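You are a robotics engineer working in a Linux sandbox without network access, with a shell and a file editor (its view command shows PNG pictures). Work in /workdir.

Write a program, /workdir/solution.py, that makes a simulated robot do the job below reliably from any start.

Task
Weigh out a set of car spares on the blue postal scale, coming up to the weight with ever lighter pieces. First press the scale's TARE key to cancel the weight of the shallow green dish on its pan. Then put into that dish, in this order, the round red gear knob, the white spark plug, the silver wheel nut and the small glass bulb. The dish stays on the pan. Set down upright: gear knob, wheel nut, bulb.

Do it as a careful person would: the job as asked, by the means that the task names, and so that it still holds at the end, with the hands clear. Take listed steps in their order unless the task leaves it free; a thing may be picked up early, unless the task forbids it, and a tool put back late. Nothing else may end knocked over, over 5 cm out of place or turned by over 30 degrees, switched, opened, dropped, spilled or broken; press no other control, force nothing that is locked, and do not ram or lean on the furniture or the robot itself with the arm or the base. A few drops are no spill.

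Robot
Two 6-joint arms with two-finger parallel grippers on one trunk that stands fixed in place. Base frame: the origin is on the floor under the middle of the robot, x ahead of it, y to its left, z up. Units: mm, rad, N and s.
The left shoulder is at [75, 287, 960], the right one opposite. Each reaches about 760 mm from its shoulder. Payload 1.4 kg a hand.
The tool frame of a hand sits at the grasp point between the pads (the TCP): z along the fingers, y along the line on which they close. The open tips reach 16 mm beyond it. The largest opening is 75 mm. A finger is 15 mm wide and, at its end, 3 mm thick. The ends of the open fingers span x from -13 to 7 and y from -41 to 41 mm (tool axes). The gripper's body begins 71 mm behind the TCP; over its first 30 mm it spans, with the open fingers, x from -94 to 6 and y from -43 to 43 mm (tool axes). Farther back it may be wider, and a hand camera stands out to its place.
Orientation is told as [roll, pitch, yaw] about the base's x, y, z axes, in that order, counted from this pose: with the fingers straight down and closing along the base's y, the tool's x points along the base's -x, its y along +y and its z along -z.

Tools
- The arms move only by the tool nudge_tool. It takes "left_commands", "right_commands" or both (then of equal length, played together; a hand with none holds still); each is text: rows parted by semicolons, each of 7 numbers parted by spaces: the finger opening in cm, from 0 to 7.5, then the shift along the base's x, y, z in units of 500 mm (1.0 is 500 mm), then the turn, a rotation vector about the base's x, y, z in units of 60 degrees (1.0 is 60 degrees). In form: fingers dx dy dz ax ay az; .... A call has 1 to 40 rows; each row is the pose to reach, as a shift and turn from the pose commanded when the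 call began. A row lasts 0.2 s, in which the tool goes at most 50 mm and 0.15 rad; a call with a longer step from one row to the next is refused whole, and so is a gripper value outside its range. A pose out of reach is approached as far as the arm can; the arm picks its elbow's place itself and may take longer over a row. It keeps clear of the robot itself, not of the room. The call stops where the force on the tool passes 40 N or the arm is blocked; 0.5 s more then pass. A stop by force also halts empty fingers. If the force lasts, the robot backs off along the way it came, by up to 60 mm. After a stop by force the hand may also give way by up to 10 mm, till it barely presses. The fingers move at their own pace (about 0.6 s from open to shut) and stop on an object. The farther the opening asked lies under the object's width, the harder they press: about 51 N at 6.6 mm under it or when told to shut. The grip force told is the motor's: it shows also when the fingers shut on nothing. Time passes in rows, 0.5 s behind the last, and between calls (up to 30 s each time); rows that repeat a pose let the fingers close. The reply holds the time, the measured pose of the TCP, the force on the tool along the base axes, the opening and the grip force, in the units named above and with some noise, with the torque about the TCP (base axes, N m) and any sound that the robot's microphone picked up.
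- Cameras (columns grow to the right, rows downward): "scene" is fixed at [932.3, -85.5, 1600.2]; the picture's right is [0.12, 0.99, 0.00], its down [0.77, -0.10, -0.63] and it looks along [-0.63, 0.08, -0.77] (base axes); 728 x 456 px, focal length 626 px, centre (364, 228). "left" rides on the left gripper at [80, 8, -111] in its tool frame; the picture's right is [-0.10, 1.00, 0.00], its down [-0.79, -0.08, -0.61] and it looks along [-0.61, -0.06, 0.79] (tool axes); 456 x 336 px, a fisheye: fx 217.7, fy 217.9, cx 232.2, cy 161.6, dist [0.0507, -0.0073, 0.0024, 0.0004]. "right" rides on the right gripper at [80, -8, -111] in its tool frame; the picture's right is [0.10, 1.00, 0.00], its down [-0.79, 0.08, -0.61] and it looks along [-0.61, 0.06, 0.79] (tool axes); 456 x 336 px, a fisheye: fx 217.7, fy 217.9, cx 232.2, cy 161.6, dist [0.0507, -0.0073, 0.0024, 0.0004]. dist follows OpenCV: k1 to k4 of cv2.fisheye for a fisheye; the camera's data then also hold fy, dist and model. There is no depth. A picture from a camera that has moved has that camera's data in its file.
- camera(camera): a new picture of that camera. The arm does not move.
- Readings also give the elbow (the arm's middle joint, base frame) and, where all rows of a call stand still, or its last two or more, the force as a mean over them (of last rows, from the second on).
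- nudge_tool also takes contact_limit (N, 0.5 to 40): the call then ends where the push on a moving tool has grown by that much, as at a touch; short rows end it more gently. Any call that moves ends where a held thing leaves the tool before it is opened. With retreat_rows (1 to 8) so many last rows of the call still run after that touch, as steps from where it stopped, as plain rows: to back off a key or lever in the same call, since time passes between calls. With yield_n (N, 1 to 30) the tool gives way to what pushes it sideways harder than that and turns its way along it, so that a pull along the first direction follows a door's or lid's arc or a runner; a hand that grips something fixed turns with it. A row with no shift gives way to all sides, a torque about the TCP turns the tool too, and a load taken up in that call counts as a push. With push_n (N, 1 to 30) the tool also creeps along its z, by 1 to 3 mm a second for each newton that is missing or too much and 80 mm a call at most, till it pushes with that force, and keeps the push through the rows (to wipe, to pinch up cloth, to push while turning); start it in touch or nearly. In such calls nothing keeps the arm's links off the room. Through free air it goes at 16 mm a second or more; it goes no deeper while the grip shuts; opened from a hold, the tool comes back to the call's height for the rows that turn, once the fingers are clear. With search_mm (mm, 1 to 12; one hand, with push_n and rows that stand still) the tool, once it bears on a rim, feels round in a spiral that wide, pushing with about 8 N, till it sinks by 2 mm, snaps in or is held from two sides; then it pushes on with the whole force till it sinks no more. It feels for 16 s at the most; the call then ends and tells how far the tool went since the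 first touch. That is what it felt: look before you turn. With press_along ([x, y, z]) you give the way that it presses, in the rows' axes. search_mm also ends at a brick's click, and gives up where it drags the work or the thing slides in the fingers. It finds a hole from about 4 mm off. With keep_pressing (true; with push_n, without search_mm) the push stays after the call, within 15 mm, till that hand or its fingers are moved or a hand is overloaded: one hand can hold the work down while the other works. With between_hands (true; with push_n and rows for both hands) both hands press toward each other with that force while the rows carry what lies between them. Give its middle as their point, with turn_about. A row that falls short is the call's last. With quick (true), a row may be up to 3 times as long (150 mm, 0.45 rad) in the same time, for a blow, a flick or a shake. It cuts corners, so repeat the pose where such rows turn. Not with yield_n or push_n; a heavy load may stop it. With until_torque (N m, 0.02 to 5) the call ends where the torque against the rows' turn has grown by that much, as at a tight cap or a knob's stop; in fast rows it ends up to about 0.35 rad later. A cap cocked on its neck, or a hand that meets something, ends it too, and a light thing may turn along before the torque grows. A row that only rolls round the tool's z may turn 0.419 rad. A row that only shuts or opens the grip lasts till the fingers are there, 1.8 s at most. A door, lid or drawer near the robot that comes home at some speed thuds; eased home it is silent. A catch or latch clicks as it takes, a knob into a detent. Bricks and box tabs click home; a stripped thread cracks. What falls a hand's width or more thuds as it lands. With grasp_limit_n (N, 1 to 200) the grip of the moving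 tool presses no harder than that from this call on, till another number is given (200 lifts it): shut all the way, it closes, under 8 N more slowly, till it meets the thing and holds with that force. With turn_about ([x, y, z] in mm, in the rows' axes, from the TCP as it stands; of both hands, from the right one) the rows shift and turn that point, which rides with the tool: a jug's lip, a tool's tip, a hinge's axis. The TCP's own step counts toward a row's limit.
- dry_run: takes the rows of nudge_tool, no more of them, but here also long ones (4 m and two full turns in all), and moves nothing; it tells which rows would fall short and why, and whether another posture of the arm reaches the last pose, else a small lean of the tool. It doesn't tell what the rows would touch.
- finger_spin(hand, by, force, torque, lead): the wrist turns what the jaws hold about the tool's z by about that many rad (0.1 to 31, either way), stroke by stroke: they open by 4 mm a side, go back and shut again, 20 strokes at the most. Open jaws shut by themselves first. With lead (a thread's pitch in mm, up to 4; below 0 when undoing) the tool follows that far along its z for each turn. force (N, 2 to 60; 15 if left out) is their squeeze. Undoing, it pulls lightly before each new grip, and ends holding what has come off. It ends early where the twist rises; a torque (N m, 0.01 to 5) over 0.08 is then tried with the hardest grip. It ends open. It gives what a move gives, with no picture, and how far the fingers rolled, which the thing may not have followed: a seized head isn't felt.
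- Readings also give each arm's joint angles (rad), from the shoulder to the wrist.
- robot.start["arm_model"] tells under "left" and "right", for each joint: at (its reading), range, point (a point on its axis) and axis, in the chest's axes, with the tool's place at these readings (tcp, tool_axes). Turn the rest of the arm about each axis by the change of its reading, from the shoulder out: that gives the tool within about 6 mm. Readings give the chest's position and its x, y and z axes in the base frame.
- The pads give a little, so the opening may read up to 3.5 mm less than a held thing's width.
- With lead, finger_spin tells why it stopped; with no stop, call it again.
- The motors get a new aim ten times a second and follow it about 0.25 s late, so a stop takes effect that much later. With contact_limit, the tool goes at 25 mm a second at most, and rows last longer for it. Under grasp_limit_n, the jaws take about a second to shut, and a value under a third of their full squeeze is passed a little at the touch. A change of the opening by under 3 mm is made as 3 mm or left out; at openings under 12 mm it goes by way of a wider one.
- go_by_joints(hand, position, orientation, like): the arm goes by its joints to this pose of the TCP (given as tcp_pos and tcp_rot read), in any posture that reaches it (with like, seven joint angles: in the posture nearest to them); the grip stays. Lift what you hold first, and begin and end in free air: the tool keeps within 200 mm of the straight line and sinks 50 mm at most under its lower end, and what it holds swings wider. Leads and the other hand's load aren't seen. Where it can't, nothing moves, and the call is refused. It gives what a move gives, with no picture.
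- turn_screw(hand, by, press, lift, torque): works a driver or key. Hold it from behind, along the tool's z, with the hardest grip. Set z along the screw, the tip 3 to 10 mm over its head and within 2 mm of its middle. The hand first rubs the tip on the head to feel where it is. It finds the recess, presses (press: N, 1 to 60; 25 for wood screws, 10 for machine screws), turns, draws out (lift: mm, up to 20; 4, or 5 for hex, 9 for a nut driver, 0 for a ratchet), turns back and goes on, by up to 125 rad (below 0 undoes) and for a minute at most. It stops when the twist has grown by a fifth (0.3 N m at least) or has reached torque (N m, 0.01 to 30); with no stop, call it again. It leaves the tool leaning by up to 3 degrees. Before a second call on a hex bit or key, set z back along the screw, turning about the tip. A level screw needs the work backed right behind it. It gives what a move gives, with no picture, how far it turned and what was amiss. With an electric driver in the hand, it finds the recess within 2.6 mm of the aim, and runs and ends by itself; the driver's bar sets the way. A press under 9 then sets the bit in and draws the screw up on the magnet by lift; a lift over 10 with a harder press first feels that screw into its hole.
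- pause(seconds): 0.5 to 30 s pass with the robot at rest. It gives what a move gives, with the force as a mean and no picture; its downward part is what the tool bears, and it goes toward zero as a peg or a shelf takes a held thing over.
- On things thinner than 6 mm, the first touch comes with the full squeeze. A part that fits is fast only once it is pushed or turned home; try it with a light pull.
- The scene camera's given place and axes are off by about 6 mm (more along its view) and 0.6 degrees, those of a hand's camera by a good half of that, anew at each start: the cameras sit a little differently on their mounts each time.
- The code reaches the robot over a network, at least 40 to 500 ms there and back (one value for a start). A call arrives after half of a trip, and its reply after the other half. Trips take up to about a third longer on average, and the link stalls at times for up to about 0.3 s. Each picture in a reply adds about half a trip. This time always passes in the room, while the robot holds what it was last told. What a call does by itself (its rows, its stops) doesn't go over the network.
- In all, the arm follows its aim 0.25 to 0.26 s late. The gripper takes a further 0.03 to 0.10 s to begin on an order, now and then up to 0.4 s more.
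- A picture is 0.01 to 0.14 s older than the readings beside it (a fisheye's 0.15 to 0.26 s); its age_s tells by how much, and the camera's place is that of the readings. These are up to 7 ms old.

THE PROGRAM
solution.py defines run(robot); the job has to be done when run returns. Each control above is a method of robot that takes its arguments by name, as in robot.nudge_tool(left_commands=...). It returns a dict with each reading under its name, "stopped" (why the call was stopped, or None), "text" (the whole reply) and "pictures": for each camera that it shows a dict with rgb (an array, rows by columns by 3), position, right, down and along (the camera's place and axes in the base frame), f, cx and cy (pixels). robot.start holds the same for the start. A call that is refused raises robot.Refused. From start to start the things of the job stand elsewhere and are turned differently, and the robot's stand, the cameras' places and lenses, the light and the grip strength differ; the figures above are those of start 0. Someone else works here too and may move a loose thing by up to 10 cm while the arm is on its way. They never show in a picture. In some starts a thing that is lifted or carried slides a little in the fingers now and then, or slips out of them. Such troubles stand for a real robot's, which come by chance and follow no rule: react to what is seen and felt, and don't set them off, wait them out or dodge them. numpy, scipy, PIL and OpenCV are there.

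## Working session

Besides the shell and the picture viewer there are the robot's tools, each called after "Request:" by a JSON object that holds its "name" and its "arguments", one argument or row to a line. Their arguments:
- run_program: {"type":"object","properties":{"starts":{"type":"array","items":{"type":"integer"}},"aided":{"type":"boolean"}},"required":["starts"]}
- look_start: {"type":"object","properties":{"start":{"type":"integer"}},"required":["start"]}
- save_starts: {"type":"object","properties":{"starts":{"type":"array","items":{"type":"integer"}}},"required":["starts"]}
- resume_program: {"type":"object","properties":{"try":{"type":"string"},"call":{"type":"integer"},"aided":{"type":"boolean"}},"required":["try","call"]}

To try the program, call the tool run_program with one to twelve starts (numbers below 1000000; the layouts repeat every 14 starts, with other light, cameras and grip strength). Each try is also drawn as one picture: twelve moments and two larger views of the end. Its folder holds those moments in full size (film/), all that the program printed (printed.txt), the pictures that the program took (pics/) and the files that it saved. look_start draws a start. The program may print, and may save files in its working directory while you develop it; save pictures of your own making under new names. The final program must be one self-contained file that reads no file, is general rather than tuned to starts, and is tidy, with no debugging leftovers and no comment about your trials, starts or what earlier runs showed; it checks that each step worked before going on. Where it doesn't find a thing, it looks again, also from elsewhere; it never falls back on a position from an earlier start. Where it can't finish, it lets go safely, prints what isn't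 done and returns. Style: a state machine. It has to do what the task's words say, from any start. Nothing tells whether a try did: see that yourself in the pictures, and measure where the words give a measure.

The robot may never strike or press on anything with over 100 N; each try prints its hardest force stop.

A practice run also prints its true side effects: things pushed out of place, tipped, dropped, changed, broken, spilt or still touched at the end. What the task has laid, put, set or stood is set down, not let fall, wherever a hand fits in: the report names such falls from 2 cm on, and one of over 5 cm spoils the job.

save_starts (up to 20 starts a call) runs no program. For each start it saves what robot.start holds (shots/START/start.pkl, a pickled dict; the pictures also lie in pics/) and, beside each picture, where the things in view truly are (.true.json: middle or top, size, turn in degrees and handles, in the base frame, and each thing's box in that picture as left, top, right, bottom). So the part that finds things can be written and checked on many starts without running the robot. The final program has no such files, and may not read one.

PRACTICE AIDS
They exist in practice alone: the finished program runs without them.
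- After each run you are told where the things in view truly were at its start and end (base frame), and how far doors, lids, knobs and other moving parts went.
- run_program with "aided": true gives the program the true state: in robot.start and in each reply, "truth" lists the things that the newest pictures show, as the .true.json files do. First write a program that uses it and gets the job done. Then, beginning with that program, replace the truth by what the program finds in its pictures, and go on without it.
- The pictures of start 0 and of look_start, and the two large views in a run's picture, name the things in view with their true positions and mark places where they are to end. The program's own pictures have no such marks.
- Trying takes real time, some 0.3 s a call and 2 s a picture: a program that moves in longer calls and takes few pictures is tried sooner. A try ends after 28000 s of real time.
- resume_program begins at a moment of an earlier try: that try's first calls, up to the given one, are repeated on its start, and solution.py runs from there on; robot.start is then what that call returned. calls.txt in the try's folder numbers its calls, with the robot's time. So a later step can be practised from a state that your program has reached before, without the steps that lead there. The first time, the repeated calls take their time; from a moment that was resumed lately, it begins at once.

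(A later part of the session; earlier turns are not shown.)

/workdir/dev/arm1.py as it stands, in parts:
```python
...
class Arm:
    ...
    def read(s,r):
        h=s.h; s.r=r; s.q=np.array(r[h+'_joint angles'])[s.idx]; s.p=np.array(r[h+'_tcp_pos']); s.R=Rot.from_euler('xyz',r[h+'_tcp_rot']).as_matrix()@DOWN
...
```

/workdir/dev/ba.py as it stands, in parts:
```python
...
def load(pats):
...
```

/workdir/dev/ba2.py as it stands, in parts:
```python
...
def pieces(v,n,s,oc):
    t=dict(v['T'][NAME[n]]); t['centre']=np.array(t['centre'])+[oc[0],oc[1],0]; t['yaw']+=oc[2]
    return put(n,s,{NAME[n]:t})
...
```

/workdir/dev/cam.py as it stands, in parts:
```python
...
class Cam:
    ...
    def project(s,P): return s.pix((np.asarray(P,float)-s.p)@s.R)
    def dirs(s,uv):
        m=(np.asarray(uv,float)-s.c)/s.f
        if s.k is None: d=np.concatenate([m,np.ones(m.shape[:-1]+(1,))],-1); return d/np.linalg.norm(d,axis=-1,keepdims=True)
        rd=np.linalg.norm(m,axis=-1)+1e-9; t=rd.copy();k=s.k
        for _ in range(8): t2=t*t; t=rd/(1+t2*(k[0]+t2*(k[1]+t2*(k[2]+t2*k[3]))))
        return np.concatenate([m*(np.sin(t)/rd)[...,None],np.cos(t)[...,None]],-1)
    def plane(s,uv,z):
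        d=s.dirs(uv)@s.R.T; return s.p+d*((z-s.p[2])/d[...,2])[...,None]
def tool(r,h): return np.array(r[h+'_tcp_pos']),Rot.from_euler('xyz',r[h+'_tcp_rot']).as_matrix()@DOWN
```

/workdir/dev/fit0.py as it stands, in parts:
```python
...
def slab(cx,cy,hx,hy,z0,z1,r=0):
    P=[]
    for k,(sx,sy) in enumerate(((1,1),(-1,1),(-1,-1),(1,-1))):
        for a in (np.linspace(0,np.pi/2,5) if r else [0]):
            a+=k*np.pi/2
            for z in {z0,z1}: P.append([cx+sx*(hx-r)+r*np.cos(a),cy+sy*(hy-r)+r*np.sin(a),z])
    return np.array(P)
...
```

View /workdir/pics/m.png

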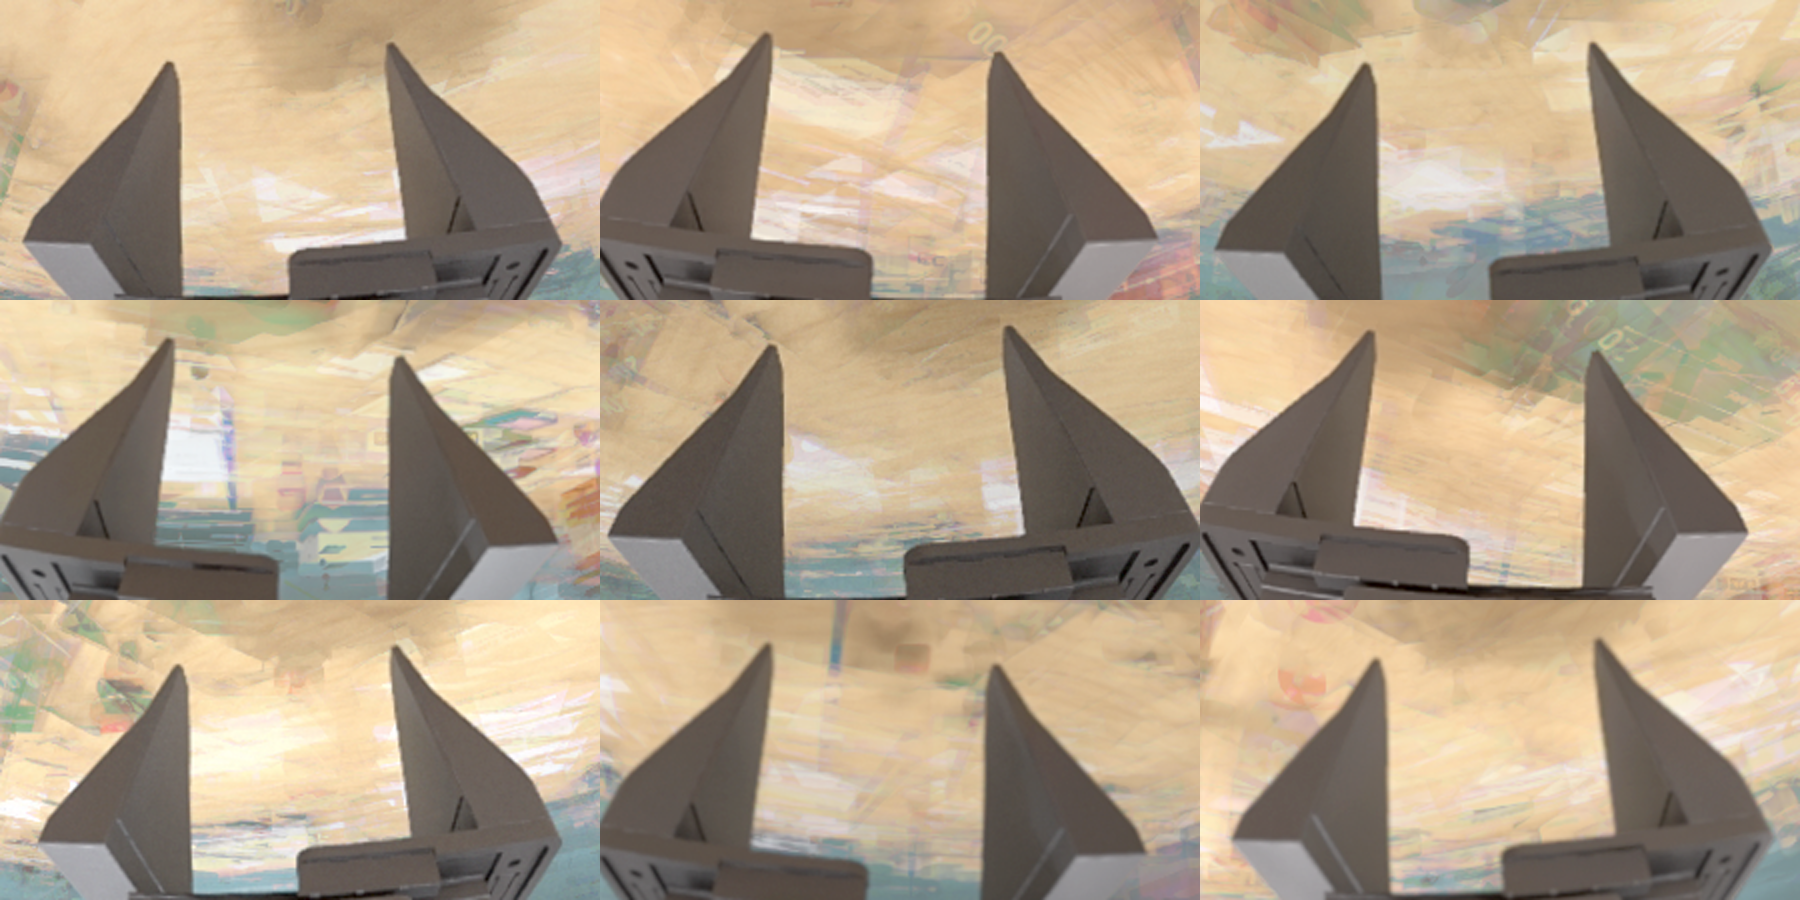

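```bash
cd /workdir; cat > dev/pl.py <<'E'
import sys;sys.path.insert(0,'dev')
from ba import *
ims=[]
for n in (12,0,4,9):
    st=pickle.load(open(f'shots/{n}/start.pkl','rb')); C=Cam(st['pictures']['scene']); im=C.rgb.copy()
    P=slab(80,0,115,410,833,893); uv=C.project(P).round().astype(int)
    for i,j in [(0,2),(2,4),(4,6),(6,0),(1,3),(3,5),(5,7),(7,1),(0,1),(2,3),(4,5),(6,7)]: cv2.line(im,tuple(uv[i].tolist()),tuple(uv[j].tolist()),(0,255,255),1)
    ims.append(im); print(C.p)
Image.fromarray(np.vstack([np.hstack(ims[:2]),np.hstack(ims[2:])])).save('pics/m.png')
E
python3 dev/pl.py
```

```text
[ 784.2  455.9 1544.6]
[ 932.3  -85.5 1600.2]
[ 960.9  -13.2 1625.5]
[ 948.2  458.9 1876.2]
```

View /workdir/pics/m.png

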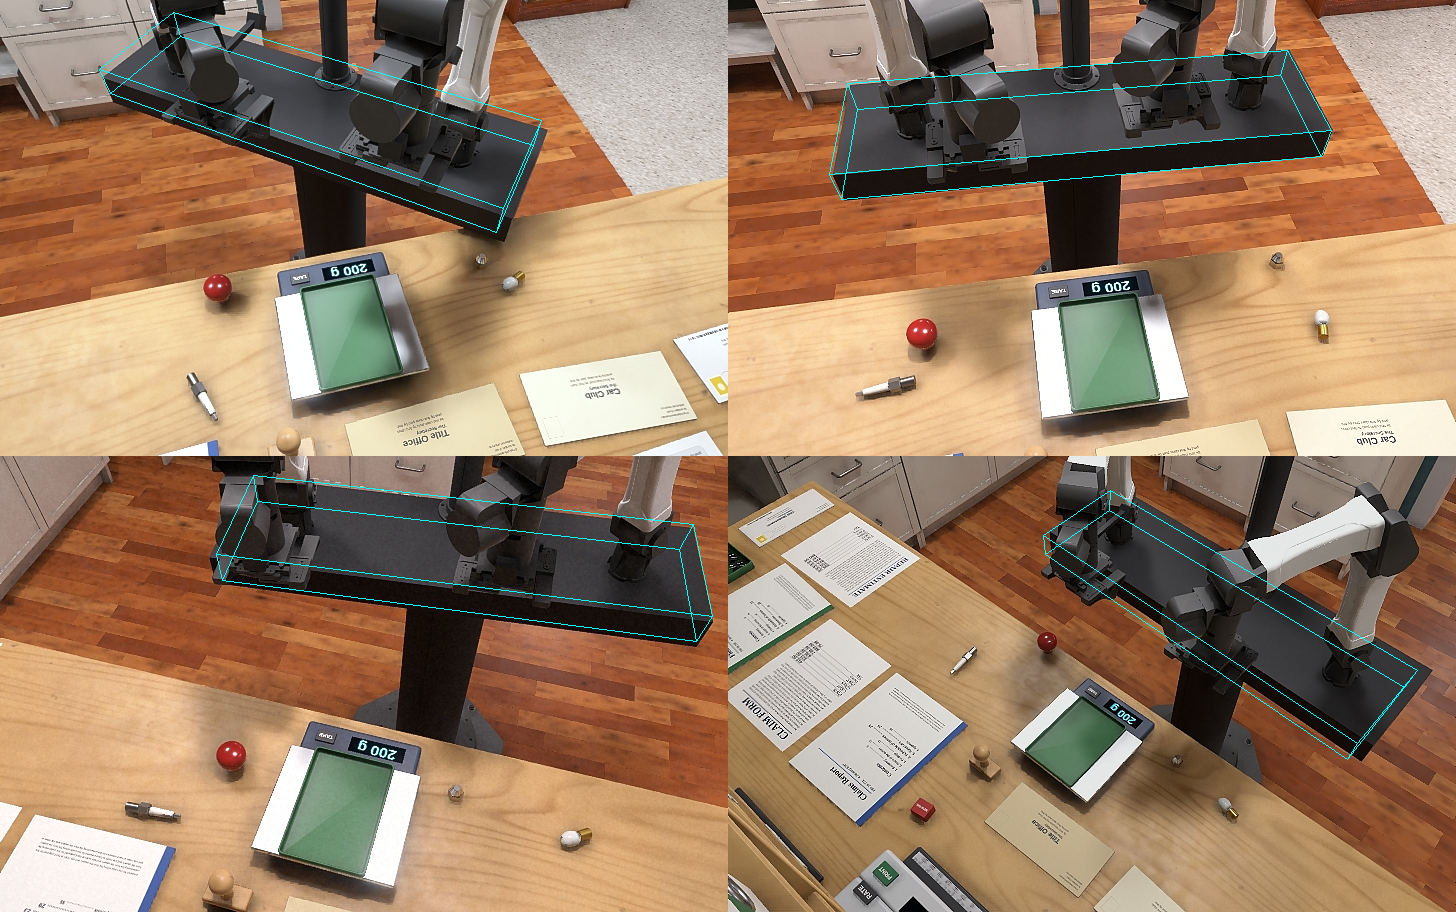

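```bash
cd /workdir; cat > dev/pl2.py <<'E'
import sys;sys.path.insert(0,'dev')
from ba import *
import json
def tri(obs):
    A=np.zeros((3,3));b=np.zeros(3)
    for n,uv in obs.items():
        C=Cam(pickle.load(open(f'shots/{n}/start.pkl','rb'))['pictures']['scene']); d=C.R@C.dirs(uv); M=np.eye(3)-np.outer(d,d);A+=M;b+=M@C.p
    return np.linalg.solve(A,b)
print(tri({0:(575,48),4:(697,74),9:(703,212),12:(548,130)}),tri({0:(604,130),4:(713,164),12:(503,217)}),tri({0:(600,155),4:(700,189),12:(501,240),9:(638,304)}))
np.set_printoptions(precision=2)
V=load(['runs/004_*/log.pkl','runs/005*/log.pkl','runs/007*/log.pkl'])
def st(rgb):
    c=rgb.reshape(-1,3).astype(float)+4; a=np.log(c[:,0]/c[:,1]);b=np.log(c[:,1]/c[:,2]); w=(a>0.05)&(a<0.4)&(b>0.2)&(b<0.75)&(c[:,0]>70)
    return np.r_[np.median(c[w],0)-4,np.percentile(a[w],[5,50,95]),np.percentile(b[w],[5,50,95])]
for n in range(0,20,2):
    s=pickle.load(open(f'shots/{n}/start.pkl','rb')); print(n,st(s['pictures']['scene']['rgb'][230:]))
for run in sorted(set(v['run'] for v in V)):
  for h in ('left','right'):
    P=[st(v['pic']['rgb'][10:120,120:340]) for v in V if v['run']==run and v['h']==h and v['tag'] not in ('coin dish','postal scale tare key') and run[:3]!='007']
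    if P: print(run,h,np.min(P,0)[[0,4,7]],np.max(P,0)[[0,4,7]])
E
python3 dev/pl2.py
```

```text
[-35.2 429.5 890.8] [198.2 413.5 887.7] [177.9 430.3 814.8]
0 [232.   188.   137.     0.16   0.21   0.27   0.24   0.3    0.39]
2 [222.   175.   126.     0.19   0.23   0.29   0.24   0.31   0.4 ]
4 [213.   167.   120.     0.2    0.24   0.27   0.23   0.32   0.38]
6 [239.   190.   136.     0.18   0.22   0.31   0.24   0.32   0.42]
8 [213.   164.   112.     0.12   0.24   0.3    0.23   0.33   0.45]
10 [207.   163.   114.     0.1    0.23   0.32   0.21   0.34   0.43]
12 [228.   193.   144.     0.12   0.16   0.25   0.22   0.28   0.38]
14 [192.   151.   105.     0.16   0.22   0.3    0.25   0.35   0.48]
16 [219.   164.   110.     0.14   0.28   0.35   0.24   0.39   0.47]
18 [180.   148.   106.     0.16   0.19   0.34   0.23   0.32   0.39]
004_start0 left [200.     0.21   0.35] [233.     0.24   0.38]
004_start0 right [192.     0.26   0.38] [229.     0.29   0.43]
004_start12 left [177.     0.2    0.34] [206.     0.24   0.43]
004_start12 right [189.     0.21   0.25] [217.     0.37   0.39]
004_start22 left [140.     0.21   0.37] [186.     0.24   0.42]
004_start22 right [164.     0.27   0.4 ] [236.     0.29   0.43]
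004_start5 left [191.     0.22   0.38] [231.     0.23   0.39]
004_start5 right [163.     0.22   0.38] [227.     0.28   0.41]
004_start7 left [177.     0.25   0.4 ] [206.     0.26   0.42]
004_start7 right [165.     0.19   0.35] [253.     0.25   0.41]
005_start3 left [165.     0.23   0.39] [229.     0.25   0.41]
005_start3 right [164.     0.22   0.39] [230.     0.24   0.41]
```

```bash
mkdir -p /workdir/src; cd /workdir; cat > dev/tips2.py <<'E'
import sys;sys.path.insert(0,'dev')
from ba import *
np.set_printoptions(precision=1)
def tip(rgb,uv):
    x,y=int(uv[0])-16,int(uv[1])-16
    g=cv2.resize(rgb[y:y+40,x:x+32,0].astype(np.float32),None,fx=4,fy=4,interpolation=cv2.INTER_CUBIC)
    lo,hi=np.percentile(g[-20:],20),np.percentile(g[:64],50)
    n,lab=cv2.connectedComponents((g<(lo+hi)/2).astype(np.uint8))
    k=np.bincount(lab[-1][lab[-1]>0],minlength=1).argmax()
    if not k or hi-lo<60: return None
    v,u=np.nonzero(lab==k); top=v<v.min()+8
    if v.min()<8 or not 40<top.sum()<110 or np.ptp(u[v<v.min()+32])>40: return None
    return np.array([u[top].mean(),v.min()-.5])/4-.375+[x,y]
V=load(['runs/004_*/log.pkl','runs/005*/log.pkl','runs/007*/log.pkl'])
for n in range(20):
    st=pickle.load(open(f'shots/{n}/start.pkl','rb'))
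    for h in ('left','right'): V.append(dict(run='s%d'%n,h=h,r=st,pic=st['pictures'][h]))
O={};M={}
for v in V:
    h=v['h']
    if v['r'][h+'_gripper_width']<70: continue
    C=Cam(v['pic']); p,R=tool(v['r'],h); C.p=(C.p-p)@R; C.R=R.T@C.R; M.setdefault(h,[]).append(C.p)
    for s in (-1,1):
        t=tip(C.rgb,C.project([3,s*38.5,16]))
        if t is not None: O.setdefault((h,s),{}).setdefault(v['run'],[]).append(C.plane(t,16)[:2])
for h in M: print(h,np.mean(M[h],0),np.std(M[h],0))
for k,o in O.items():
    m=np.array([np.median(x,0) for x in o.values()]); print(k,len(m),np.mean(m,0),np.std(m,0),[(len(x),np.std(x,0).round(1).tolist()) for x in o.values() if len(x)>3][:4])
for h in M:
    a,b=O[h,-1],O[h,1]; d=np.array([np.median(b[k],0)-np.median(a[k],0) for k in a if k in b]); print(h,d.mean(0),d.std(0))
E
python3 dev/tips2.py
```

```text
right [  81.3   -8.2 -109.7] [0.3 0.3 0.3]
left [  80.2    6.8 -112.3] [0.3 0.3 0.3]
('left', 1) 9 [ 3.7 37.7] [1.6 1. ] [(6, [0.3, 0.2]), (6, [1.1, 0.2])]
('right', -1) 6 [  6.1 -39. ] [1.8 2.3] [(5, [0.2, 0.2]), (6, [0.4, 0.1])]
('left', -1) 4 [  4. -40.] [1.2 1.2] [(8, [0.7, 0.4])]
('right', 1) 1 [ 6.9 33.9] [0. 0.] []
right [-0.3 76.7] [0. 0.]
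left [ 0.4 78.5] [0.9 1. ]
```

```bash
cd /workdir; sed -i 's/not 40<top.sum()<110 or np.ptp(u\[v<v.min()+32\])>40/not 30<top.sum()<160 or np.ptp(u[v<v.min()+24])>44/' dev/tips2.py; python3 dev/tips2.py
```

```text
right [  81.3   -8.2 -109.7] [0.3 0.3 0.3]
left [  80.2    6.8 -112.3] [0.3 0.3 0.3]
('right', 1) 12 [ 7.3 38.1] [3.1 2.2] [(4, [0.1, 0.2]), (4, [0.5, 0.1]), (4, [0.6, 0.4]), (4, [0.3, 0.3])]
('right', -1) 23 [  7.3 -39.7] [2.8 2.4] [(7, [0.1, 0.3]), (4, [0.3, 0.2]), (7, [0.2, 0.2]), (7, [0.6, 0.5])]
('left', -1) 13 [  4.3 -41.3] [3.  1.8] [(9, [0.4, 0.3]), (9, [0.2, 0.3]), (6, [0.1, 0.3]), (6, [1.8, 0.3])]
('left', 1) 20 [ 4.8 39.1] [2.5 2.2] [(8, [0.4, 0.3]), (9, [0.2, 0.3]), (6, [0.4, 0.2]), (10, [0.3, 0.2])]
right [ 0.  77.4] [0.5 1.5]
left [ 0.2 79.4] [0.4 1.8]
```

```bash
cd /workdir; cat > dev/fing.py <<'E'
exec(open('dev/tips2.py').read().split('O={}')[0])
for run,h in (('007_start7','right'),('007_start19','left')):
    W=[v for v in V if v['run']==run and v['h']==h and v['r'][h+'_gripper_width']>70]
    m=np.percentile(np.array([v['pic']['rgb'] for v in W]),85,axis=0).astype(np.uint8)
    v=W[0]; C=Cam(v['pic']); p,R=tool(v['r'],h); C.p=(C.p-p)@R; C.R=R.T@C.R
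    A=np.zeros((3,3));b=np.zeros(3);T={}
    for s in (-1,1):
        X=np.array([5.2,s*39.2,16]); t=tip(m,C.project(X)); T[s]=t; d=C.R@C.dirs(t); M=np.eye(3)-np.outer(d,d);A+=M;b+=M@X
    C.p=np.linalg.solve(A,b); print(h,C.p)
    g=m.max(2).astype(float)
    for s in (-1,1):
        u=T[s][0];out=[]
        for y in range(int(T[s][1])+1,int(T[s][1])+100):
            row=g[y]; a=b=int(round(u))
            while row[a-1]<105:a-=1
            while row[b+1]<105 and b<400:b+=1
            u=(a+b)/2 if y<T[s][1]+10 else (b-3 if s<0 else a+3)
            if (y-int(T[s][1])) in (2,5,9,14,20,30,45,60,75,90):
                di=C.R@C.dirs([b+.5 if s<0 else a-.5,y]); do=C.R@C.dirs([a-.5 if s<0 else b+.5,y])
                out.append(((C.p+di*(s*37.5-C.p[1])/di[1])[[0,2]].round().astype(int).tolist(),(np.abs(C.p+do*(5.5-C.p[0])/do[0])[1].round()-37.5).item(),int((C.p+do*(5.5-C.p[0])/do[0])[2])))
        print(s,out)
E
python3 dev/fing.py
```

```text
right [  82.7   -9.2 -108.4]
-1 [([5, 14], 2.5, 13), ([1, 16], 3.5, 9), ([-2, 16], 3.5, 4), ([-5, 15], 5.5, -1), ([-7, 11], 6.5, -7), ([-12, 6], 9.5, -17), ([-18, -3], 14.5, -30), ([-23, -12], 20.5, -42), ([-28, -21], 22.5, -52), ([-35, -28], 23.5, -61)]
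1 [([5, 14], 2.5, 14), ([2, 15], 3.5, 10), ([-1, 14], 4.5, 6), ([-4, 13], 5.5, 0), ([-9, 12], 6.5, -5), ([-13, 6], 9.5, -14), ([-19, -3], 14.5, -26), ([-25, -12], 19.5, -38), ([-31, -20], 23.5, -48), ([-38, -28], 25.5, -57)]
left [  74.6    8.6 -109.3]
-1 [([5, 15], 2.5, 13), ([2, 15], 2.5, 10), ([-1, 15], 3.5, 5), ([-5, 14], 5.5, 0), ([-7, 11], 5.5, -6), ([-12, 5], 8.5, -15), ([-18, -3], 14.5, -28), ([-24, -11], 18.5, -39), ([-31, -18], 23.5, -49), ([-37, -27], 24.5, -58)]
1 [([5, 15], 2.5, 13), ([3, 15], 2.5, 9), ([0, 14], 3.5, 4), ([-4, 14], 4.5, -1), ([-8, 13], 6.5, -8), ([-11, 5], 9.5, -18), ([-19, 0], 15.5, -31), ([-25, -9], 19.5, -43), ([-30, -18], 22.5, -53), ([-34, -26], 22.5, -61)]
```

```bash
cd /workdir; cat > src/a_shapes.py <<'E'
"""Tare the postal scale, then set knob, plug, nut and bulb into the dish on its pan.

Units are mm, rad and N. A thing's own z is its axis; lying things have it level.
"""
from dataclasses import dataclass

import cv2
import numpy as np
from scipy.spatial.transform import Rotation

DEG = np.pi / 180
UP = np.array([0.0, 0.0, 1.0])
TOOL_DOWN = np.diag([-1.0, 1.0, -1.0])
TABLE = 780.0


# ---------------------------------------------------------------- geometry

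def turn(vector):
    return Rotation.from_rotvec(vector).as_matrix()


def turn_vector(matrix):
    return Rotation.from_matrix(matrix).as_rotvec()


def turn_about(axis, angle):
    return turn(np.multiply.outer(angle, axis))


def attitude(yaw, tilt=0.0):
    """Axes of a thing whose own z is tilted from the vertical toward yaw."""
    return turn_about(UP, yaw) @ turn_about([0.0, 1.0, 0.0], tilt)


def tool_axes(heading, lean):
    """Axes of a hand whose fingers lean from straight down toward heading."""
    return attitude(heading, -np.asarray(lean)) @ TOOL_DOWN


def norm(v):
    return np.linalg.norm(v, axis=-1)


def unit(v):
    return v / (norm(v)[..., None] + 1e-12)


def bearing(v):
    return np.arctan2(v[..., 1], v[..., 0])


def wrap(angle):
    return (angle + np.pi) % (2 * np.pi) - np.pi


def ramp(value, zero, one):
    return np.clip((value - zero) / (one - zero), 0, 1)


def grid(*axes):
    """All combinations of the values, as one flat array for each axis."""
    return [a.ravel() for a in np.meshgrid(*axes, indexing="ij")]


def lathe(profile, sides=20):
    angles = np.arange(sides) * 2 * np.pi / sides
    return np.array([[r * np.cos(a), r * np.sin(a), z] for z, r in profile for a in angles])


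def slab(x, y, half_x, half_y, heights, corner=0.5):
    points = []
    for quarter, (sx, sy) in enumerate(((1, 1), (-1, 1), (-1, -1), (1, -1))):
        for a in np.linspace(quarter, quarter + 1, 4) * np.pi / 2:
            points += [[x + sx * (half_x - corner) + corner * np.cos(a),
                        y + sy * (half_y - corner) + corner * np.sin(a), z] for z in heights]
    return np.array(points)


@dataclass
class Pose:
    p: np.ndarray
    R: np.ndarray

    def place(self, points):
        return np.asarray(points, float) @ self.R.T + self.p

    def local(self, points):
        return (np.asarray(points, float) - self.p) @ self.R

    def times(self, other):
        return Pose(self.place(other.p), self.R @ other.R)

    def inverse(self):
        return Pose(-self.p @ self.R, self.R.T)

    def shifted(self, shift):
        return Pose(self.p + shift, self.R)


# ---------------------------------------------------------------- the things

@dataclass
class Kind:
    """A spare part, measured from the point at which it is gripped."""
    name: str
    pieces: list      # (colour, convex point set) for fitting its outline
    probes: list      # (z, radius, colour) of the cross-sections that tell it from others
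    ends: tuple       # z of its two ends
    balls: list       # (z, radius) of spheres that enclose it
    rests: list       # (tilt, height) of the ways it rests; the first is the right way up
    width: float      # between the pads
    force: float      # of the grip


KNOB = Kind(
    "gear knob",
    [("red", lathe([(-30, 10.2), (-12, 10.6)])),
     ("red", lathe([(-12, 15.9), (-8, 19.6), (-4, 20.9), (0, 21.4), (4, 21), (8, 19.6),
                    (12, 16.4), (15, 10.8), (17, 4.5), (18, 0.5)], 28))],
    [(-24, 10.5, "red"), (0, 21.4, "red"), (10, 18, "red")],
    (-30, 18), [(-22, 12), (-1, 22)], [(0, 30), (68 * DEG, 21.4)], 43, 20)
PLUG = Kind(
    "spark plug",
    [("pale", lathe([(-52.5, 2.7), (-42.5, 2.7)])), ("pale", lathe([(-42.5, 4.5), (-7.5, 6)])),
     ("pale", lathe([(-7.5, 9), (7.5, 9)], 6)), ("pale", lathe([(7.5, 6.5), (29.5, 6.5)]))],
    [(-37, 4.7, "white"), (-25, 5.2, "white"), (-13, 5.8, "white"), (0, 9, "metal"),
     (14, 6.5, "metal"), (24, 6.5, "metal")],
    (-52.5, 29.5), [(-47, 6), (-33, 6), (-17, 7), (0, 9), (12, 8), (23, 8)],
    [(90 * DEG, 9)], 15.6, 20)
NUT = Kind(
    "wheel nut",
    [("metal", lathe([(-9, 11.5), (6, 11.5)], 6)), ("metal", lathe([(6, 9.5), (17, 5.7)]))],
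    [(8, 11.5, "metal"), (14, 9, "metal")],
    (-9, 17), [(0, 12), (9, 9)], [(0, 9), (90 * DEG, 10)], 20, 15)
BULB = Kind(
    "bulb",
    [("brass", lathe([(-28, 7.3), (-11, 7.3)])),
     ("pale", lathe([(-11, 5), (-9, 7), (-7, 8.3), (-4, 9.6), (-1, 10.2), (3, 10.2), (7, 9.5),
                     (11, 7.9), (14, 5.8), (16.5, 3.2), (18, 0.5)]))],
    [(-24, 7.3, "brass"), (-16, 7.3, "brass"), (-2, 10, "pale"), (9, 9, "pale")],
    (-28, 18), [(-21, 9), (-4, 11), (8, 10.5)], [(90 * DEG, 10.5)], 20, 8)
SPARES = [KNOB, PLUG, NUT, BULB]

# The scale, from the middle of the dish's floor, with x pointing away from its keys.
DISH_FLOOR = TABLE + 39
DISH_INSIDE = np.array([79.0, 54.0])
DISH = ("green", slab(0, 0, 84.8, 59.9, (-3, 9), 4.3))
DISPLAY = ("dark", slab(-115.6, 25.4, 13.1, 43.1, (-15,)))
TARE_KEY = np.array([-114.5, -55.0, -8.0])
E
cat > src/b_vision.py <<'E'


# ---------------------------------------------------------------- pictures

def sample(image, pixels):
    """Values of an image at fractional pixels; zero outside it."""
    flat = np.clip(pixels, -9, 9999).reshape(-1, 2).astype(np.float32)
    rows = np.resize(flat, (len(flat) // 1024 + 1, 1024, 2))
    values = cv2.remap(image, rows, None, cv2.INTER_LINEAR)
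    return values.reshape(-1, *image.shape[2:])[:len(flat)].reshape(
        *pixels.shape[:-1], *image.shape[2:])


def colour_maps(rgb):
    """How much each pixel looks like each material, from 0 to 1."""
    smooth = cv2.GaussianBlur(rgb, (0, 0), 0.6) + 5
    red, green, blue = np.log(smooth).transpose(2, 0, 1)
    a, b = red - green, green - blue
    woody = (a > 0.1) & (a < 0.36) & (b > 0.2) & (b < 0.55) & (red > 4.5)
    wood_a, wood_b = (np.median(a[woody]), np.median(b[woody])) if woody.any() else (0.23, 0.36)
    warmth = (a + b) / (wood_a + wood_b)
    wood_light = np.percentile(green[woody], 40) if woody.any() else 5.0
    dent = cv2.morphologyEx(red, cv2.MORPH_BLACKHAT, np.ones((7, 7), np.uint8))
    maps = {
        "green": ramp(-a, 0.06, 0.2) * ramp(b, -0.02, 0.08),
        "red": ramp(a - b, 0.5, 0.9) * ramp(a, 0.6, 0.9),
        "brass": ramp(b - wood_b, 0.15, 0.45) * ramp(a - b, 0.0, -0.2),
        "dark": ramp(red - wood_light, -0.9, -1.7),
        "lit": ramp(green - red, 0.1, 0.25) * ramp(blue - wood_light, -0.7, -0.2),
    }
    maps["pale"] = ramp(warmth, 0.75, 0.45) * (1 - maps["green"])
    maps["white"] = maps["pale"] * ramp(blue - wood_light, -1.0, -0.5)
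    maps["metal"] = np.maximum(maps["pale"], ramp(dent, 0.25, 0.7)) * (1 - maps["red"])
    maps["ground"] = np.maximum(maps["green"], ramp(warmth, 0.4, 0.7) * ramp(a - wood_a, 0.3, 0.17)
                                * ramp(b - wood_b, 0.4, 0.2))
    return {name: m.astype(np.float32) for name, m in maps.items()}


class View:
    """A picture, with its camera's pose and lens."""

    def __init__(self, picture):
        self.rgb = picture["rgb"].astype(np.float32)
        axes = np.array([picture["right"], picture["down"], picture["along"]]).T
        self.pose = Pose(np.array(picture["position"], float),
                         Rotation.from_matrix(axes).as_matrix())
        self.focal = np.array([picture["f"], picture.get("fy", picture["f"])])
        self.centre = np.array([picture["cx"], picture["cy"]])
        self.fisheye = None
        self.free = np.zeros(self.rgb.shape[:2], np.float32)
        self.free[2:-2, 2:-2] = 1
        if picture.get("model") == "fisheye":
            self.fisheye = [*picture["dist"][::-1], 1.0]
            rows, columns = np.indices(self.free.shape)
            self.free[np.hypot(columns - self.centre[0], rows - self.centre[1]) > 225] = 0
        self.maps = colour_maps(self.rgb)

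    def project(self, points, camera=None):
        seen = (camera or self.pose).local(points)
        if self.fisheye is None:
            return seen[..., :2] / np.maximum(seen[..., 2:], 1) * self.focal + self.centre
        angle = np.arctan2(norm(seen[..., :2]), seen[..., 2])
        radius = angle * np.polyval(self.fisheye, angle ** 2)
        return unit(seen[..., :2]) * radius[..., None] * self.focal + self.centre

    def rays(self, pixels):
        flat = (np.asarray(pixels, float) - self.centre) / self.focal
        radius = norm(flat)
        angle = np.arctan(radius)
        for _ in range(0 if self.fisheye is None else 8):
            angle = radius / np.polyval(self.fisheye, angle ** 2)
        seen = np.concatenate([unit(flat) * np.sin(angle)[..., None], np.cos(angle)[..., None]], -1)
        return seen @ self.pose.R.T

    def on_level(self, pixels, height):
        rays = self.rays(pixels)
        return self.pose.p + rays * (height - self.pose.p[2]) / np.minimum(rays[..., 2:], -0.02)

    def look_up(self, colour, points):
        return sample(self.maps[colour], self.project(points))

    def visible(self, points):
        return sample(self.free, self.project(points)) > 0.9

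    def cover(self, points, margin=2):
        """Mask of the pixels that a convex body hides."""
        mask = np.zeros(self.free.shape, np.uint8)
        corners = np.clip(self.project(points), -2000, 2000).round().astype(np.int32)
        cv2.fillConvexPoly(mask, cv2.convexHull(corners), 1)
        return cv2.dilate(mask, np.ones((2 * margin + 1,) * 2, np.uint8)) > 0


# ---------------------------------------------------------------- finding things

def likeness(view, kind, centres, axes):
    """How well a kind of thing, at each centre and axis, explains the picture (0 to 1)."""
    distance = norm(centres - view.pose.p)[:, None]
    ray = (centres - view.pose.p) / distance
    across = unit(np.cross(axes, ray) + 1e-6)
    along = np.cross(ray, across)
    end_on = np.abs(np.sum(axes * ray, -1))[:, None]
    margin = 2.5 + 2 * distance / view.focal[0]
    inside, outside = [], []
    for z, radius, colour in kind.probes:
        middle = centres + z * axes
        reach = 0.6 * radius if kind is KNOB else 0.25 * radius
        inside.append(np.mean([view.look_up(colour, middle + k * reach * across)
                               for k in (-1, 0, 1)], 0))
        outside += [middle + k * (radius + margin) * across for k in (-1, 1)]
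    for sign, end in zip((-1, 1), kind.ends):
        bulge = np.max([sign * z * np.sqrt(1 - end_on ** 2) + r for z, r in kind.balls], 0)
        outside.append(centres + sign * (bulge + margin) * along)
    outside = np.array(outside)
    clear = 1 - view.look_up("red", outside) if kind is KNOB else view.look_up("ground", outside)
    clear = np.where(view.visible(outside), clear, 0.6)
    inside = np.array(inside)
    return (0.7 * inside.mean(0) + 0.3 * inside.min(0)) * clear.mean(0) ** 2


def search(view, kind, level, allowed, rests=None):
    """The likeliest pose of a thing that rests on a level, and its likeness."""
    best = (None, 0.0)
    z_key, _, colour = min(kind.probes, key=lambda probe: abs(probe[0] - (kind is NUT) * 14))
    step = 1 if view.fisheye is None else 2
    pixels = np.argwhere((view.maps[colour] * view.free)[::step, ::step] > 0.5)[:, ::-1] * step
    for tilt, height in rests or kind.rests:
        spots = view.on_level(pixels, level + height + z_key * np.cos(tilt))
        spots = spots[allowed(spots)]
        spots = spots[np.unique((spots[:, :2] // 2) @ [4096, 1], return_index=True)[1]]
        around = spots[:, None] + 26 * attitude(np.arange(8) * np.pi / 4)[:, :, 0]
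        if kind is not KNOB and len(spots):
            spots = spots[view.look_up("ground", around).mean(1) > 0.3]
        if not len(spots):
            continue
        index, yaws = grid(np.arange(len(spots)), np.arange(0, 360 if tilt else 1, 7.5) * DEG)
        axes = attitude(yaws, tilt)[:, :, 2]
        centres = spots[index] - z_key * axes
        scores = likeness(view, kind, centres, axes) * (1 if tilt == kind.rests[0][0] else 0.9)
        top = scores.argmax()
        if scores[top] > best[1]:
            best = (Pose(centres[top], attitude(yaws[top], tilt)), scores[top])
    return best


def search_dish(view, allowed):
    """A first guess of the dish's pose: the green patch that is most like its rim."""
    green = (view.maps["green"] > 0.5) & (view.maps["lit"] < 0.5)
    green = cv2.morphologyEx(green.astype(np.uint8), cv2.MORPH_OPEN, np.ones((3, 3), np.uint8))
    best, least = None, 60.0
    for contour in cv2.findContours(green, cv2.RETR_EXTERNAL, cv2.CHAIN_APPROX_NONE)[0]:
        rim = view.on_level(contour[:, 0], DISH_FLOOR + 6)[:, :2].astype(np.float32)
        centre, size, angle = cv2.minAreaRect(rim)
        middle = np.array([*centre, DISH_FLOOR])
        misfit = abs(max(size) - 172) + abs(min(size) - 122)
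        if misfit < least and allowed(middle):
            yaw = (angle + 90 * (size[1] > size[0])) * DEG
            yaw += np.pi * (abs(wrap(yaw - bearing(middle))) > np.pi / 2)
            best, least = Pose(middle, attitude(yaw)), misfit
    return best


# ---------------------------------------------------------------- fitting outlines

def outline(view, camera, pieces, pose):
    """Points on a body's outline (in its own frame), their outward pixel normals and pieces."""
    middle = unit(np.vstack([pose.place(p) for _, p in pieces]).mean(0) - camera.p)
    facing = Pose(camera.p, attitude(bearing(middle), np.arccos(middle[2])))

    def flatten(points):
        seen = facing.local(pose.place(points))
        return (300 * seen[:, :2] / np.maximum(seen[:, 2:], 1)).astype(np.float32)

    loops = [p[cv2.convexHull(flatten(p), returnPoints=False)[:, 0]] for _, p in pieces]
    hulls = [flatten(loop) for loop in loops]
    found = []
    for k, loop in enumerate(loops):
        loop = np.vstack([loop, loop[:1]])
        pixels = view.project(pose.place(loop), camera)
        run = np.r_[0, np.cumsum(norm(np.diff(pixels, axis=0)) + 1e-6)]
        marks = np.arange(0.01, run[-1] - 0.02, max(1.5, run[-1] / 150))
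        points, ahead = (np.stack([np.interp(at, run, column) for column in loop.T], 1)
                         for at in (marks, marks + 0.01))
        tangent = unit(view.project(pose.place(ahead), camera)
                       - view.project(pose.place(points), camera))
        bare = [all(cv2.pointPolygonTest(hull, point, True) < -1.5
                    for j, hull in enumerate(hulls) if j != k)
                for point in flatten(points).tolist()]
        found.append(np.c_[points, tangent[:, 1], -tangent[:, 0], np.full(len(points), k)][bare])
    found = np.vstack(found)
    return found[:, :3], found[:, 3:5], found[:, 5].astype(int)


def find_edges(view, pixels, normals, colours, reach):
    """How far along each normal the body ends (px), and how clearly (0 to 1)."""
    offsets = np.arange(-reach - 3, reach + 3.1, 0.5)
    lines = pixels[:, None] + normals[:, None] * offsets[:, None]
    if reach > 2:
        body = np.zeros(lines.shape[:2], np.float32)
        for colour in set(colours):
            body[colours == colour] = sample(view.maps[colour], lines[colours == colour])
    else:
        rgb = sample(view.rgb, lines)
        behind = rgb[:, -3:].mean(1, keepdims=True)
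        change = rgb - behind
        shade = np.sum(change * unit(behind), -1, keepdims=True)
        body = norm(change - 0.8 * shade * unit(behind)) / 30
    taps = np.arange(-5, 6) * 0.5
    kernel = -taps * np.exp(-taps ** 2 / 1.6)
    fall = cv2.filter2D(body, -1, kernel[None] / kernel[:5].sum())[:, 5:-5]
    favoured = fall[:, 1:-1] * (1 - 0.3 * (offsets[6:-6] / reach) ** 2)
    rows, peak = np.arange(len(fall)), favoured.argmax(1) + 1
    before, top, after = (fall[rows, peak + k] for k in (-1, 0, 1))
    shift = 0.25 * (before - after) / np.minimum(before - 2 * top + after, -1e-6)
    shift = offsets[5:-5][peak] + np.clip(shift, -0.5, 0.5)
    near_edge = pixels[:, None] + normals[:, None] * (shift[:, None] + [-2, 0, 2])[..., None]
    valid = (sample(view.free, near_edge).min(1) > 0.9) & (np.abs(shift) < reach + 0.2)
    return shift, ramp(top, 0.1, 0.4) * valid


def fit_outline(view, pieces, poses, covariance, reaches):
    """Fit a state x, with this prior covariance, whose poses(x) are those of camera and body.

    Returns the state, its covariance and the share of the visible outline that was found.
    """
    size = len(covariance)
    spread = np.linalg.cholesky(covariance + 1e-12 * np.eye(size))
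    colours = np.array([colour for colour, _ in pieces])
    state, information, share = np.zeros(size), np.eye(size), 0.0

    def pixels_at(x, points):
        camera, body = poses(spread @ x)
        return view.project(body.place(points), camera)

    for reach in reaches:
        camera, body = poses(spread @ state)
        points, normals, piece = outline(view, camera, pieces, body)
        pixels = pixels_at(state, points)
        shift, clarity = find_edges(view, pixels, normals, colours[piece], reach)
        if clarity.sum() < 5:
            return np.zeros(size), covariance, 0.0
        slopes = np.stack([np.sum((pixels_at(state + 0.01 * e, points) - pixels) * normals, 1)
                           for e in np.eye(size)], 1) / 0.01
        noise, step = max(0.35, reach / 5), np.zeros(size)
        for leeway in (4, 3, 2, 2, 1.5, 1.5):
            misfit = shift - slopes @ step
            weight = clarity / (1 + (misfit / (leeway * noise)) ** 2) / noise ** 2
            weight *= min(1.0, 30 / clarity.sum())
            information = np.eye(size) + slopes.T @ (slopes * weight[:, None])
            step = np.linalg.solve(information, slopes.T @ (weight * shift) - state)
        state += step
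        in_view = sample(view.free, pixels) > 0.9
        share = np.sum(clarity * (np.abs(misfit) < 1)) / max(in_view.sum(), 0.4 * len(in_view))
    return spread @ state, spread @ np.linalg.inv(information) @ spread.T, share


def refine(view, pieces, pose, spreads, reaches=(4, 3, 2, 1.5, 1.5)):
    """Fit a body's pose, given how far it may shift and turn along and about each axis."""
    def poses(x):
        return view.pose, Pose(pose.p + x[:3], turn(x[3:]) @ pose.R)

    state, _, share = fit_outline(view, pieces, poses, np.diag(np.square(spreads)), reaches)
    return poses(state)[1], share
E
cat > dev/t_scene.py <<'E'
import sys,pickle,json,time,glob
exec(open('src/a_shapes.py').read()+open('src/b_vision.py').read())
from PIL import Image
np.set_printoptions(suppress=True,linewidth=200,precision=1)
NM={'gear knob':'gear knob','spark plug':'spark plug','wheel nut':'wheel nut','bulb':'tail lamp bulb'}
def tr(n):
    d=json.load(open(f'shots/{n}/pics/000_scene.true.json'))
    d=d if isinstance(d,list) else d['things']
    return {t['name']:t for t in d if 'centre' in t}
def true_pose(k,T):
    t=T[NM[k.name]]; tilt,h=k.rests[0]; yaw=t['yaw']*DEG+{'spark plug':-np.pi/2,'bulb':np.pi/2}.get(k.name,0)
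    R=attitude(yaw,tilt); p=np.array([*t['centre'][:2],TABLE+h])
    if tilt: p=p-R[:,2]*sum(k.ends)/2
    return Pose(p,R)
if __name__=='__main__':
  for n in range(20):
    st=pickle.load(open(f'shots/{n}/start.pkl','rb')); T=tr(n); t0=time.time()
    v=View(st['pictures']['scene']); D=search_dish(v,lambda p:200<p[0]<800 and abs(p[1])<500)
    D,sh=refine(v,[DISH,DISPLAY],D,[10,10,.01,1e-4,1e-4,.1]); e0=D.p[:2]-T['coin dish']['centre'][:2]
    s=f"{n} dish {e0} {wrap(bearing(D.R[:,0])-T['coin dish']['yaw']*DEG)/DEG:.1f} {sh:.2f} |"
    def allowed(P):
        L=D.local(P); return (L[...,0]>-270)&(L[...,0]<190)&(abs(L[...,1])<460)&((abs(L[...,1])>100)|(abs(L[...,0]+28)>115))
    for k in (KNOB,PLUG,BULB,NUT):
        P,sc=search(v,k,TABLE,allowed,k.rests[:1])
        if P is None: s+=' none|';continue
        tp=true_pose(k,T)
        s+=f" {k.name[-4:]} {sc:.2f} {(P.p-tp.p)[:2]-e0} {np.arccos(np.clip(P.R[:,2]@tp.R[:,2],-1,1))/DEG:.0f}|"
        m=v.cover(np.vstack([P.place(p) for _,p in k.pieces])); v.free[m]=0
    print(s,'%.1fs'%(time.time()-t0))
E
python3 dev/t_scene.py
```

```text
0 dish [-13.8   6.6] 0.5 0.66 | knob 0.95 [9.9 2.5] 0| plug 1.00 [5.7 2.3] 2| bulb 0.90 [ 3.6 -2.8] 8|  nut 1.00 [ 9.8 -4.4] 0| 1.3s
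1 dish [-2.7  2.3] 0.9 0.89 | knob 0.79 [ 7.9 -0.7] 0| plug 0.98 [ 7.7 -0.2] 0| bulb 0.90 [3.8 1.1] 14|  nut 1.00 [ 7.7 -4.3] 0| 0.6s
2 dish [-0.9 -1.1] 0.5 0.75 | knob 0.83 [-6.2 -6.8] 0| plug 1.00 [2.3 1.3] 2| bulb 0.98 [-0.5  2.9] 5|  nut 1.00 [-2.  2.] 0| 0.9s
3 dish [ 9.1 10.4] -0.4 0.49 | knob 0.85 [-5.7 -1.3] 0| plug 1.00 [-6.3  2. ] 1| bulb 1.00 [-7.6 -1.4] 17|  nut 1.00 [ 0.4 -1.3] 0| 1.5s
4 dish [ 3.9 -1.7] -0.1 0.61 | knob 0.98 [ 2.9 -2.1] 0| plug 1.00 [ 1.8 -2.6] 1| bulb 0.99 [3.7 3.8] 5|  nut 1.00 [-1.   0.9] 0| 1.2s
5 dish [ 1.3 -0.5] 0.1 0.75 | knob 0.99 [0.2 4.6] 0| plug 1.00 [-5.6 -3.2] 3| bulb 0.91 [1.3 4.3] 0|  nut 0.98 [-1.   1.6] 0| 1.8s
6 dish [-7.8 -4.6] -0.9 0.63 | knob 0.95 [-0.   2.6] 0| plug 1.00 [ 3.4 -2.6] 2| bulb 1.00 [11.2 -2.3] 15|  nut 1.00 [14.9 -2.8] 0| 0.6s
7 dish [-5.6  1.5] 0.4 0.75 | knob 0.92 [ 3.3 -0.3] 0| plug 1.00 [6.3 0.8] 3| bulb 1.00 [ 8.1 -0.9] 9|  nut 1.00 [ 5.9 -1.7] 0| 0.8s
8 dish [-1.8  9.7] -0.6 0.62 | knob 0.74 [-7.4  8.3] 0| plug 1.00 [-0.7  1.4] 3| bulb 0.83 [ 0.  -3.4] 9|  nut 1.00 [2.9 0.2] 0| 2.2sTraceback (most recent call last):
  File "/workdir/dev/t_scene.py", line 19, in <module>
    D,sh=refine(v,[DISH,DISPLAY],D,[10,10,.01,1e-4,1e-4,.1]); e0=D.p[:2]-T['coin dish']['centre'][:2]
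         ~~~~~~^^^^^^^^^^^^^^^^^^^^^^^^^^^^^^^^^^^^^^^^^^^^^
  File "<string>", line 411, in refine
  File "<string>", line 385, in fit_outline
  File "<string>", line 409, in poses
AttributeError: 'NoneType' object has no attribute 'p'
```

```bash
cd /workdir; cat > dev/lib.py <<'E'
import sys,pickle,json,time,glob,os
exec(''.join(open(f).read() for f in sorted(glob.glob('/workdir/src/[a-e]_*.py'))))
from PIL import Image
np.set_printoptions(suppress=True,linewidth=200,precision=1)
NM={'gear knob':'gear knob','spark plug':'spark plug','wheel nut':'wheel nut','bulb':'tail lamp bulb'}
def tr(n):
    d=json.load(open(f'shots/{n}/pics/000_scene.true.json'))
    d=d if isinstance(d,list) else d['things']
    return {t['name']:t for t in d if 'centre' in t}
def true_pose(k,T):
    t=T[NM[k.name]]; tilt,h=k.rests[0]; yaw=t['yaw']*DEG+{'spark plug':-np.pi/2,'bulb':np.pi/2}.get(k.name,0)
    R=attitude(yaw,tilt); p=np.array([*t['centre'][:2],TABLE+h])
    if tilt: p=p-R[:,2]*sum(k.ends)/2
    return Pose(p,R)
def true_dish(T): return Pose(np.array([*T['coin dish']['centre'][:2],DISH_FLOOR]),attitude(T['coin dish']['yaw']*DEG))
def overlay(v,pieces,pose,half,out=300,img=None,cam=None,label='',at=None):
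    cam=cam or v.pose
    c=v.project(pose.p if at is None else at,cam); z=out/(2*half)
    M=np.array([[z,0,out/2-z*c[0]],[0,z,out/2-z*c[1]]])
    im=cv2.warpAffine((v.rgb if img is None else np.dstack([img*255]*3)).astype(np.uint8),M,(out,out),flags=cv2.INTER_CUBIC)
    if pieces:
        P,N,K=outline(v,cam,pieces,pose); uv=v.project(pose.place(P),cam)
        s,cl=find_edges(v,uv,N,np.array([c for c,_ in pieces])[K],1.5)
        for (a,b),ss,cc in zip(uv@M[:,:2].T+M[:,2],s,cl):
            if 1<=a<out-1 and 1<=b<out-1: im[int(b):int(b)+2,int(a):int(a)+2]=(0,255,255) if cc>.5 and abs(ss)<1 else (255,0,255)
    cv2.putText(im,label,(2,12),0,0.42,(0,0,0),3);cv2.putText(im,label,(2,12),0,0.42,(255,255,0),1)
    return im
def sheet(ims,cols,f='pics/m.png'):
    ims=list(ims); ims+=[0*ims[0]]*(-len(ims)%cols)
    Image.fromarray(np.vstack([np.hstack(ims[i:i+cols]) for i in range(0,len(ims),cols)])).save(f)
E
cat > dev/t1.py <<'E'
exec(open('dev/lib.py').read())
ims=[]
for n in (0,3,9,8,6,12):
    st=pickle.load(open(f'shots/{n}/start.pkl','rb')); T=tr(n)
    v=View(st['pictures']['scene']); D=search_dish(v,lambda p:200<p[0]<800 and abs(p[1])<500) or true_dish(T)
    D,sh=refine(v,[DISH,DISPLAY],D,[10,10,.01,1e-4,1e-4,.1])
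    ims+=[overlay(v,[DISH,DISPLAY],D,90,420,label=str(n),at=D.place([-25,0,0])),overlay(v,None,D,90,420,v.maps['green'],at=D.place([-25,0,0]))]
sheet(ims,4)
E
python3 dev/t1.py
```

```text
(no output)
```

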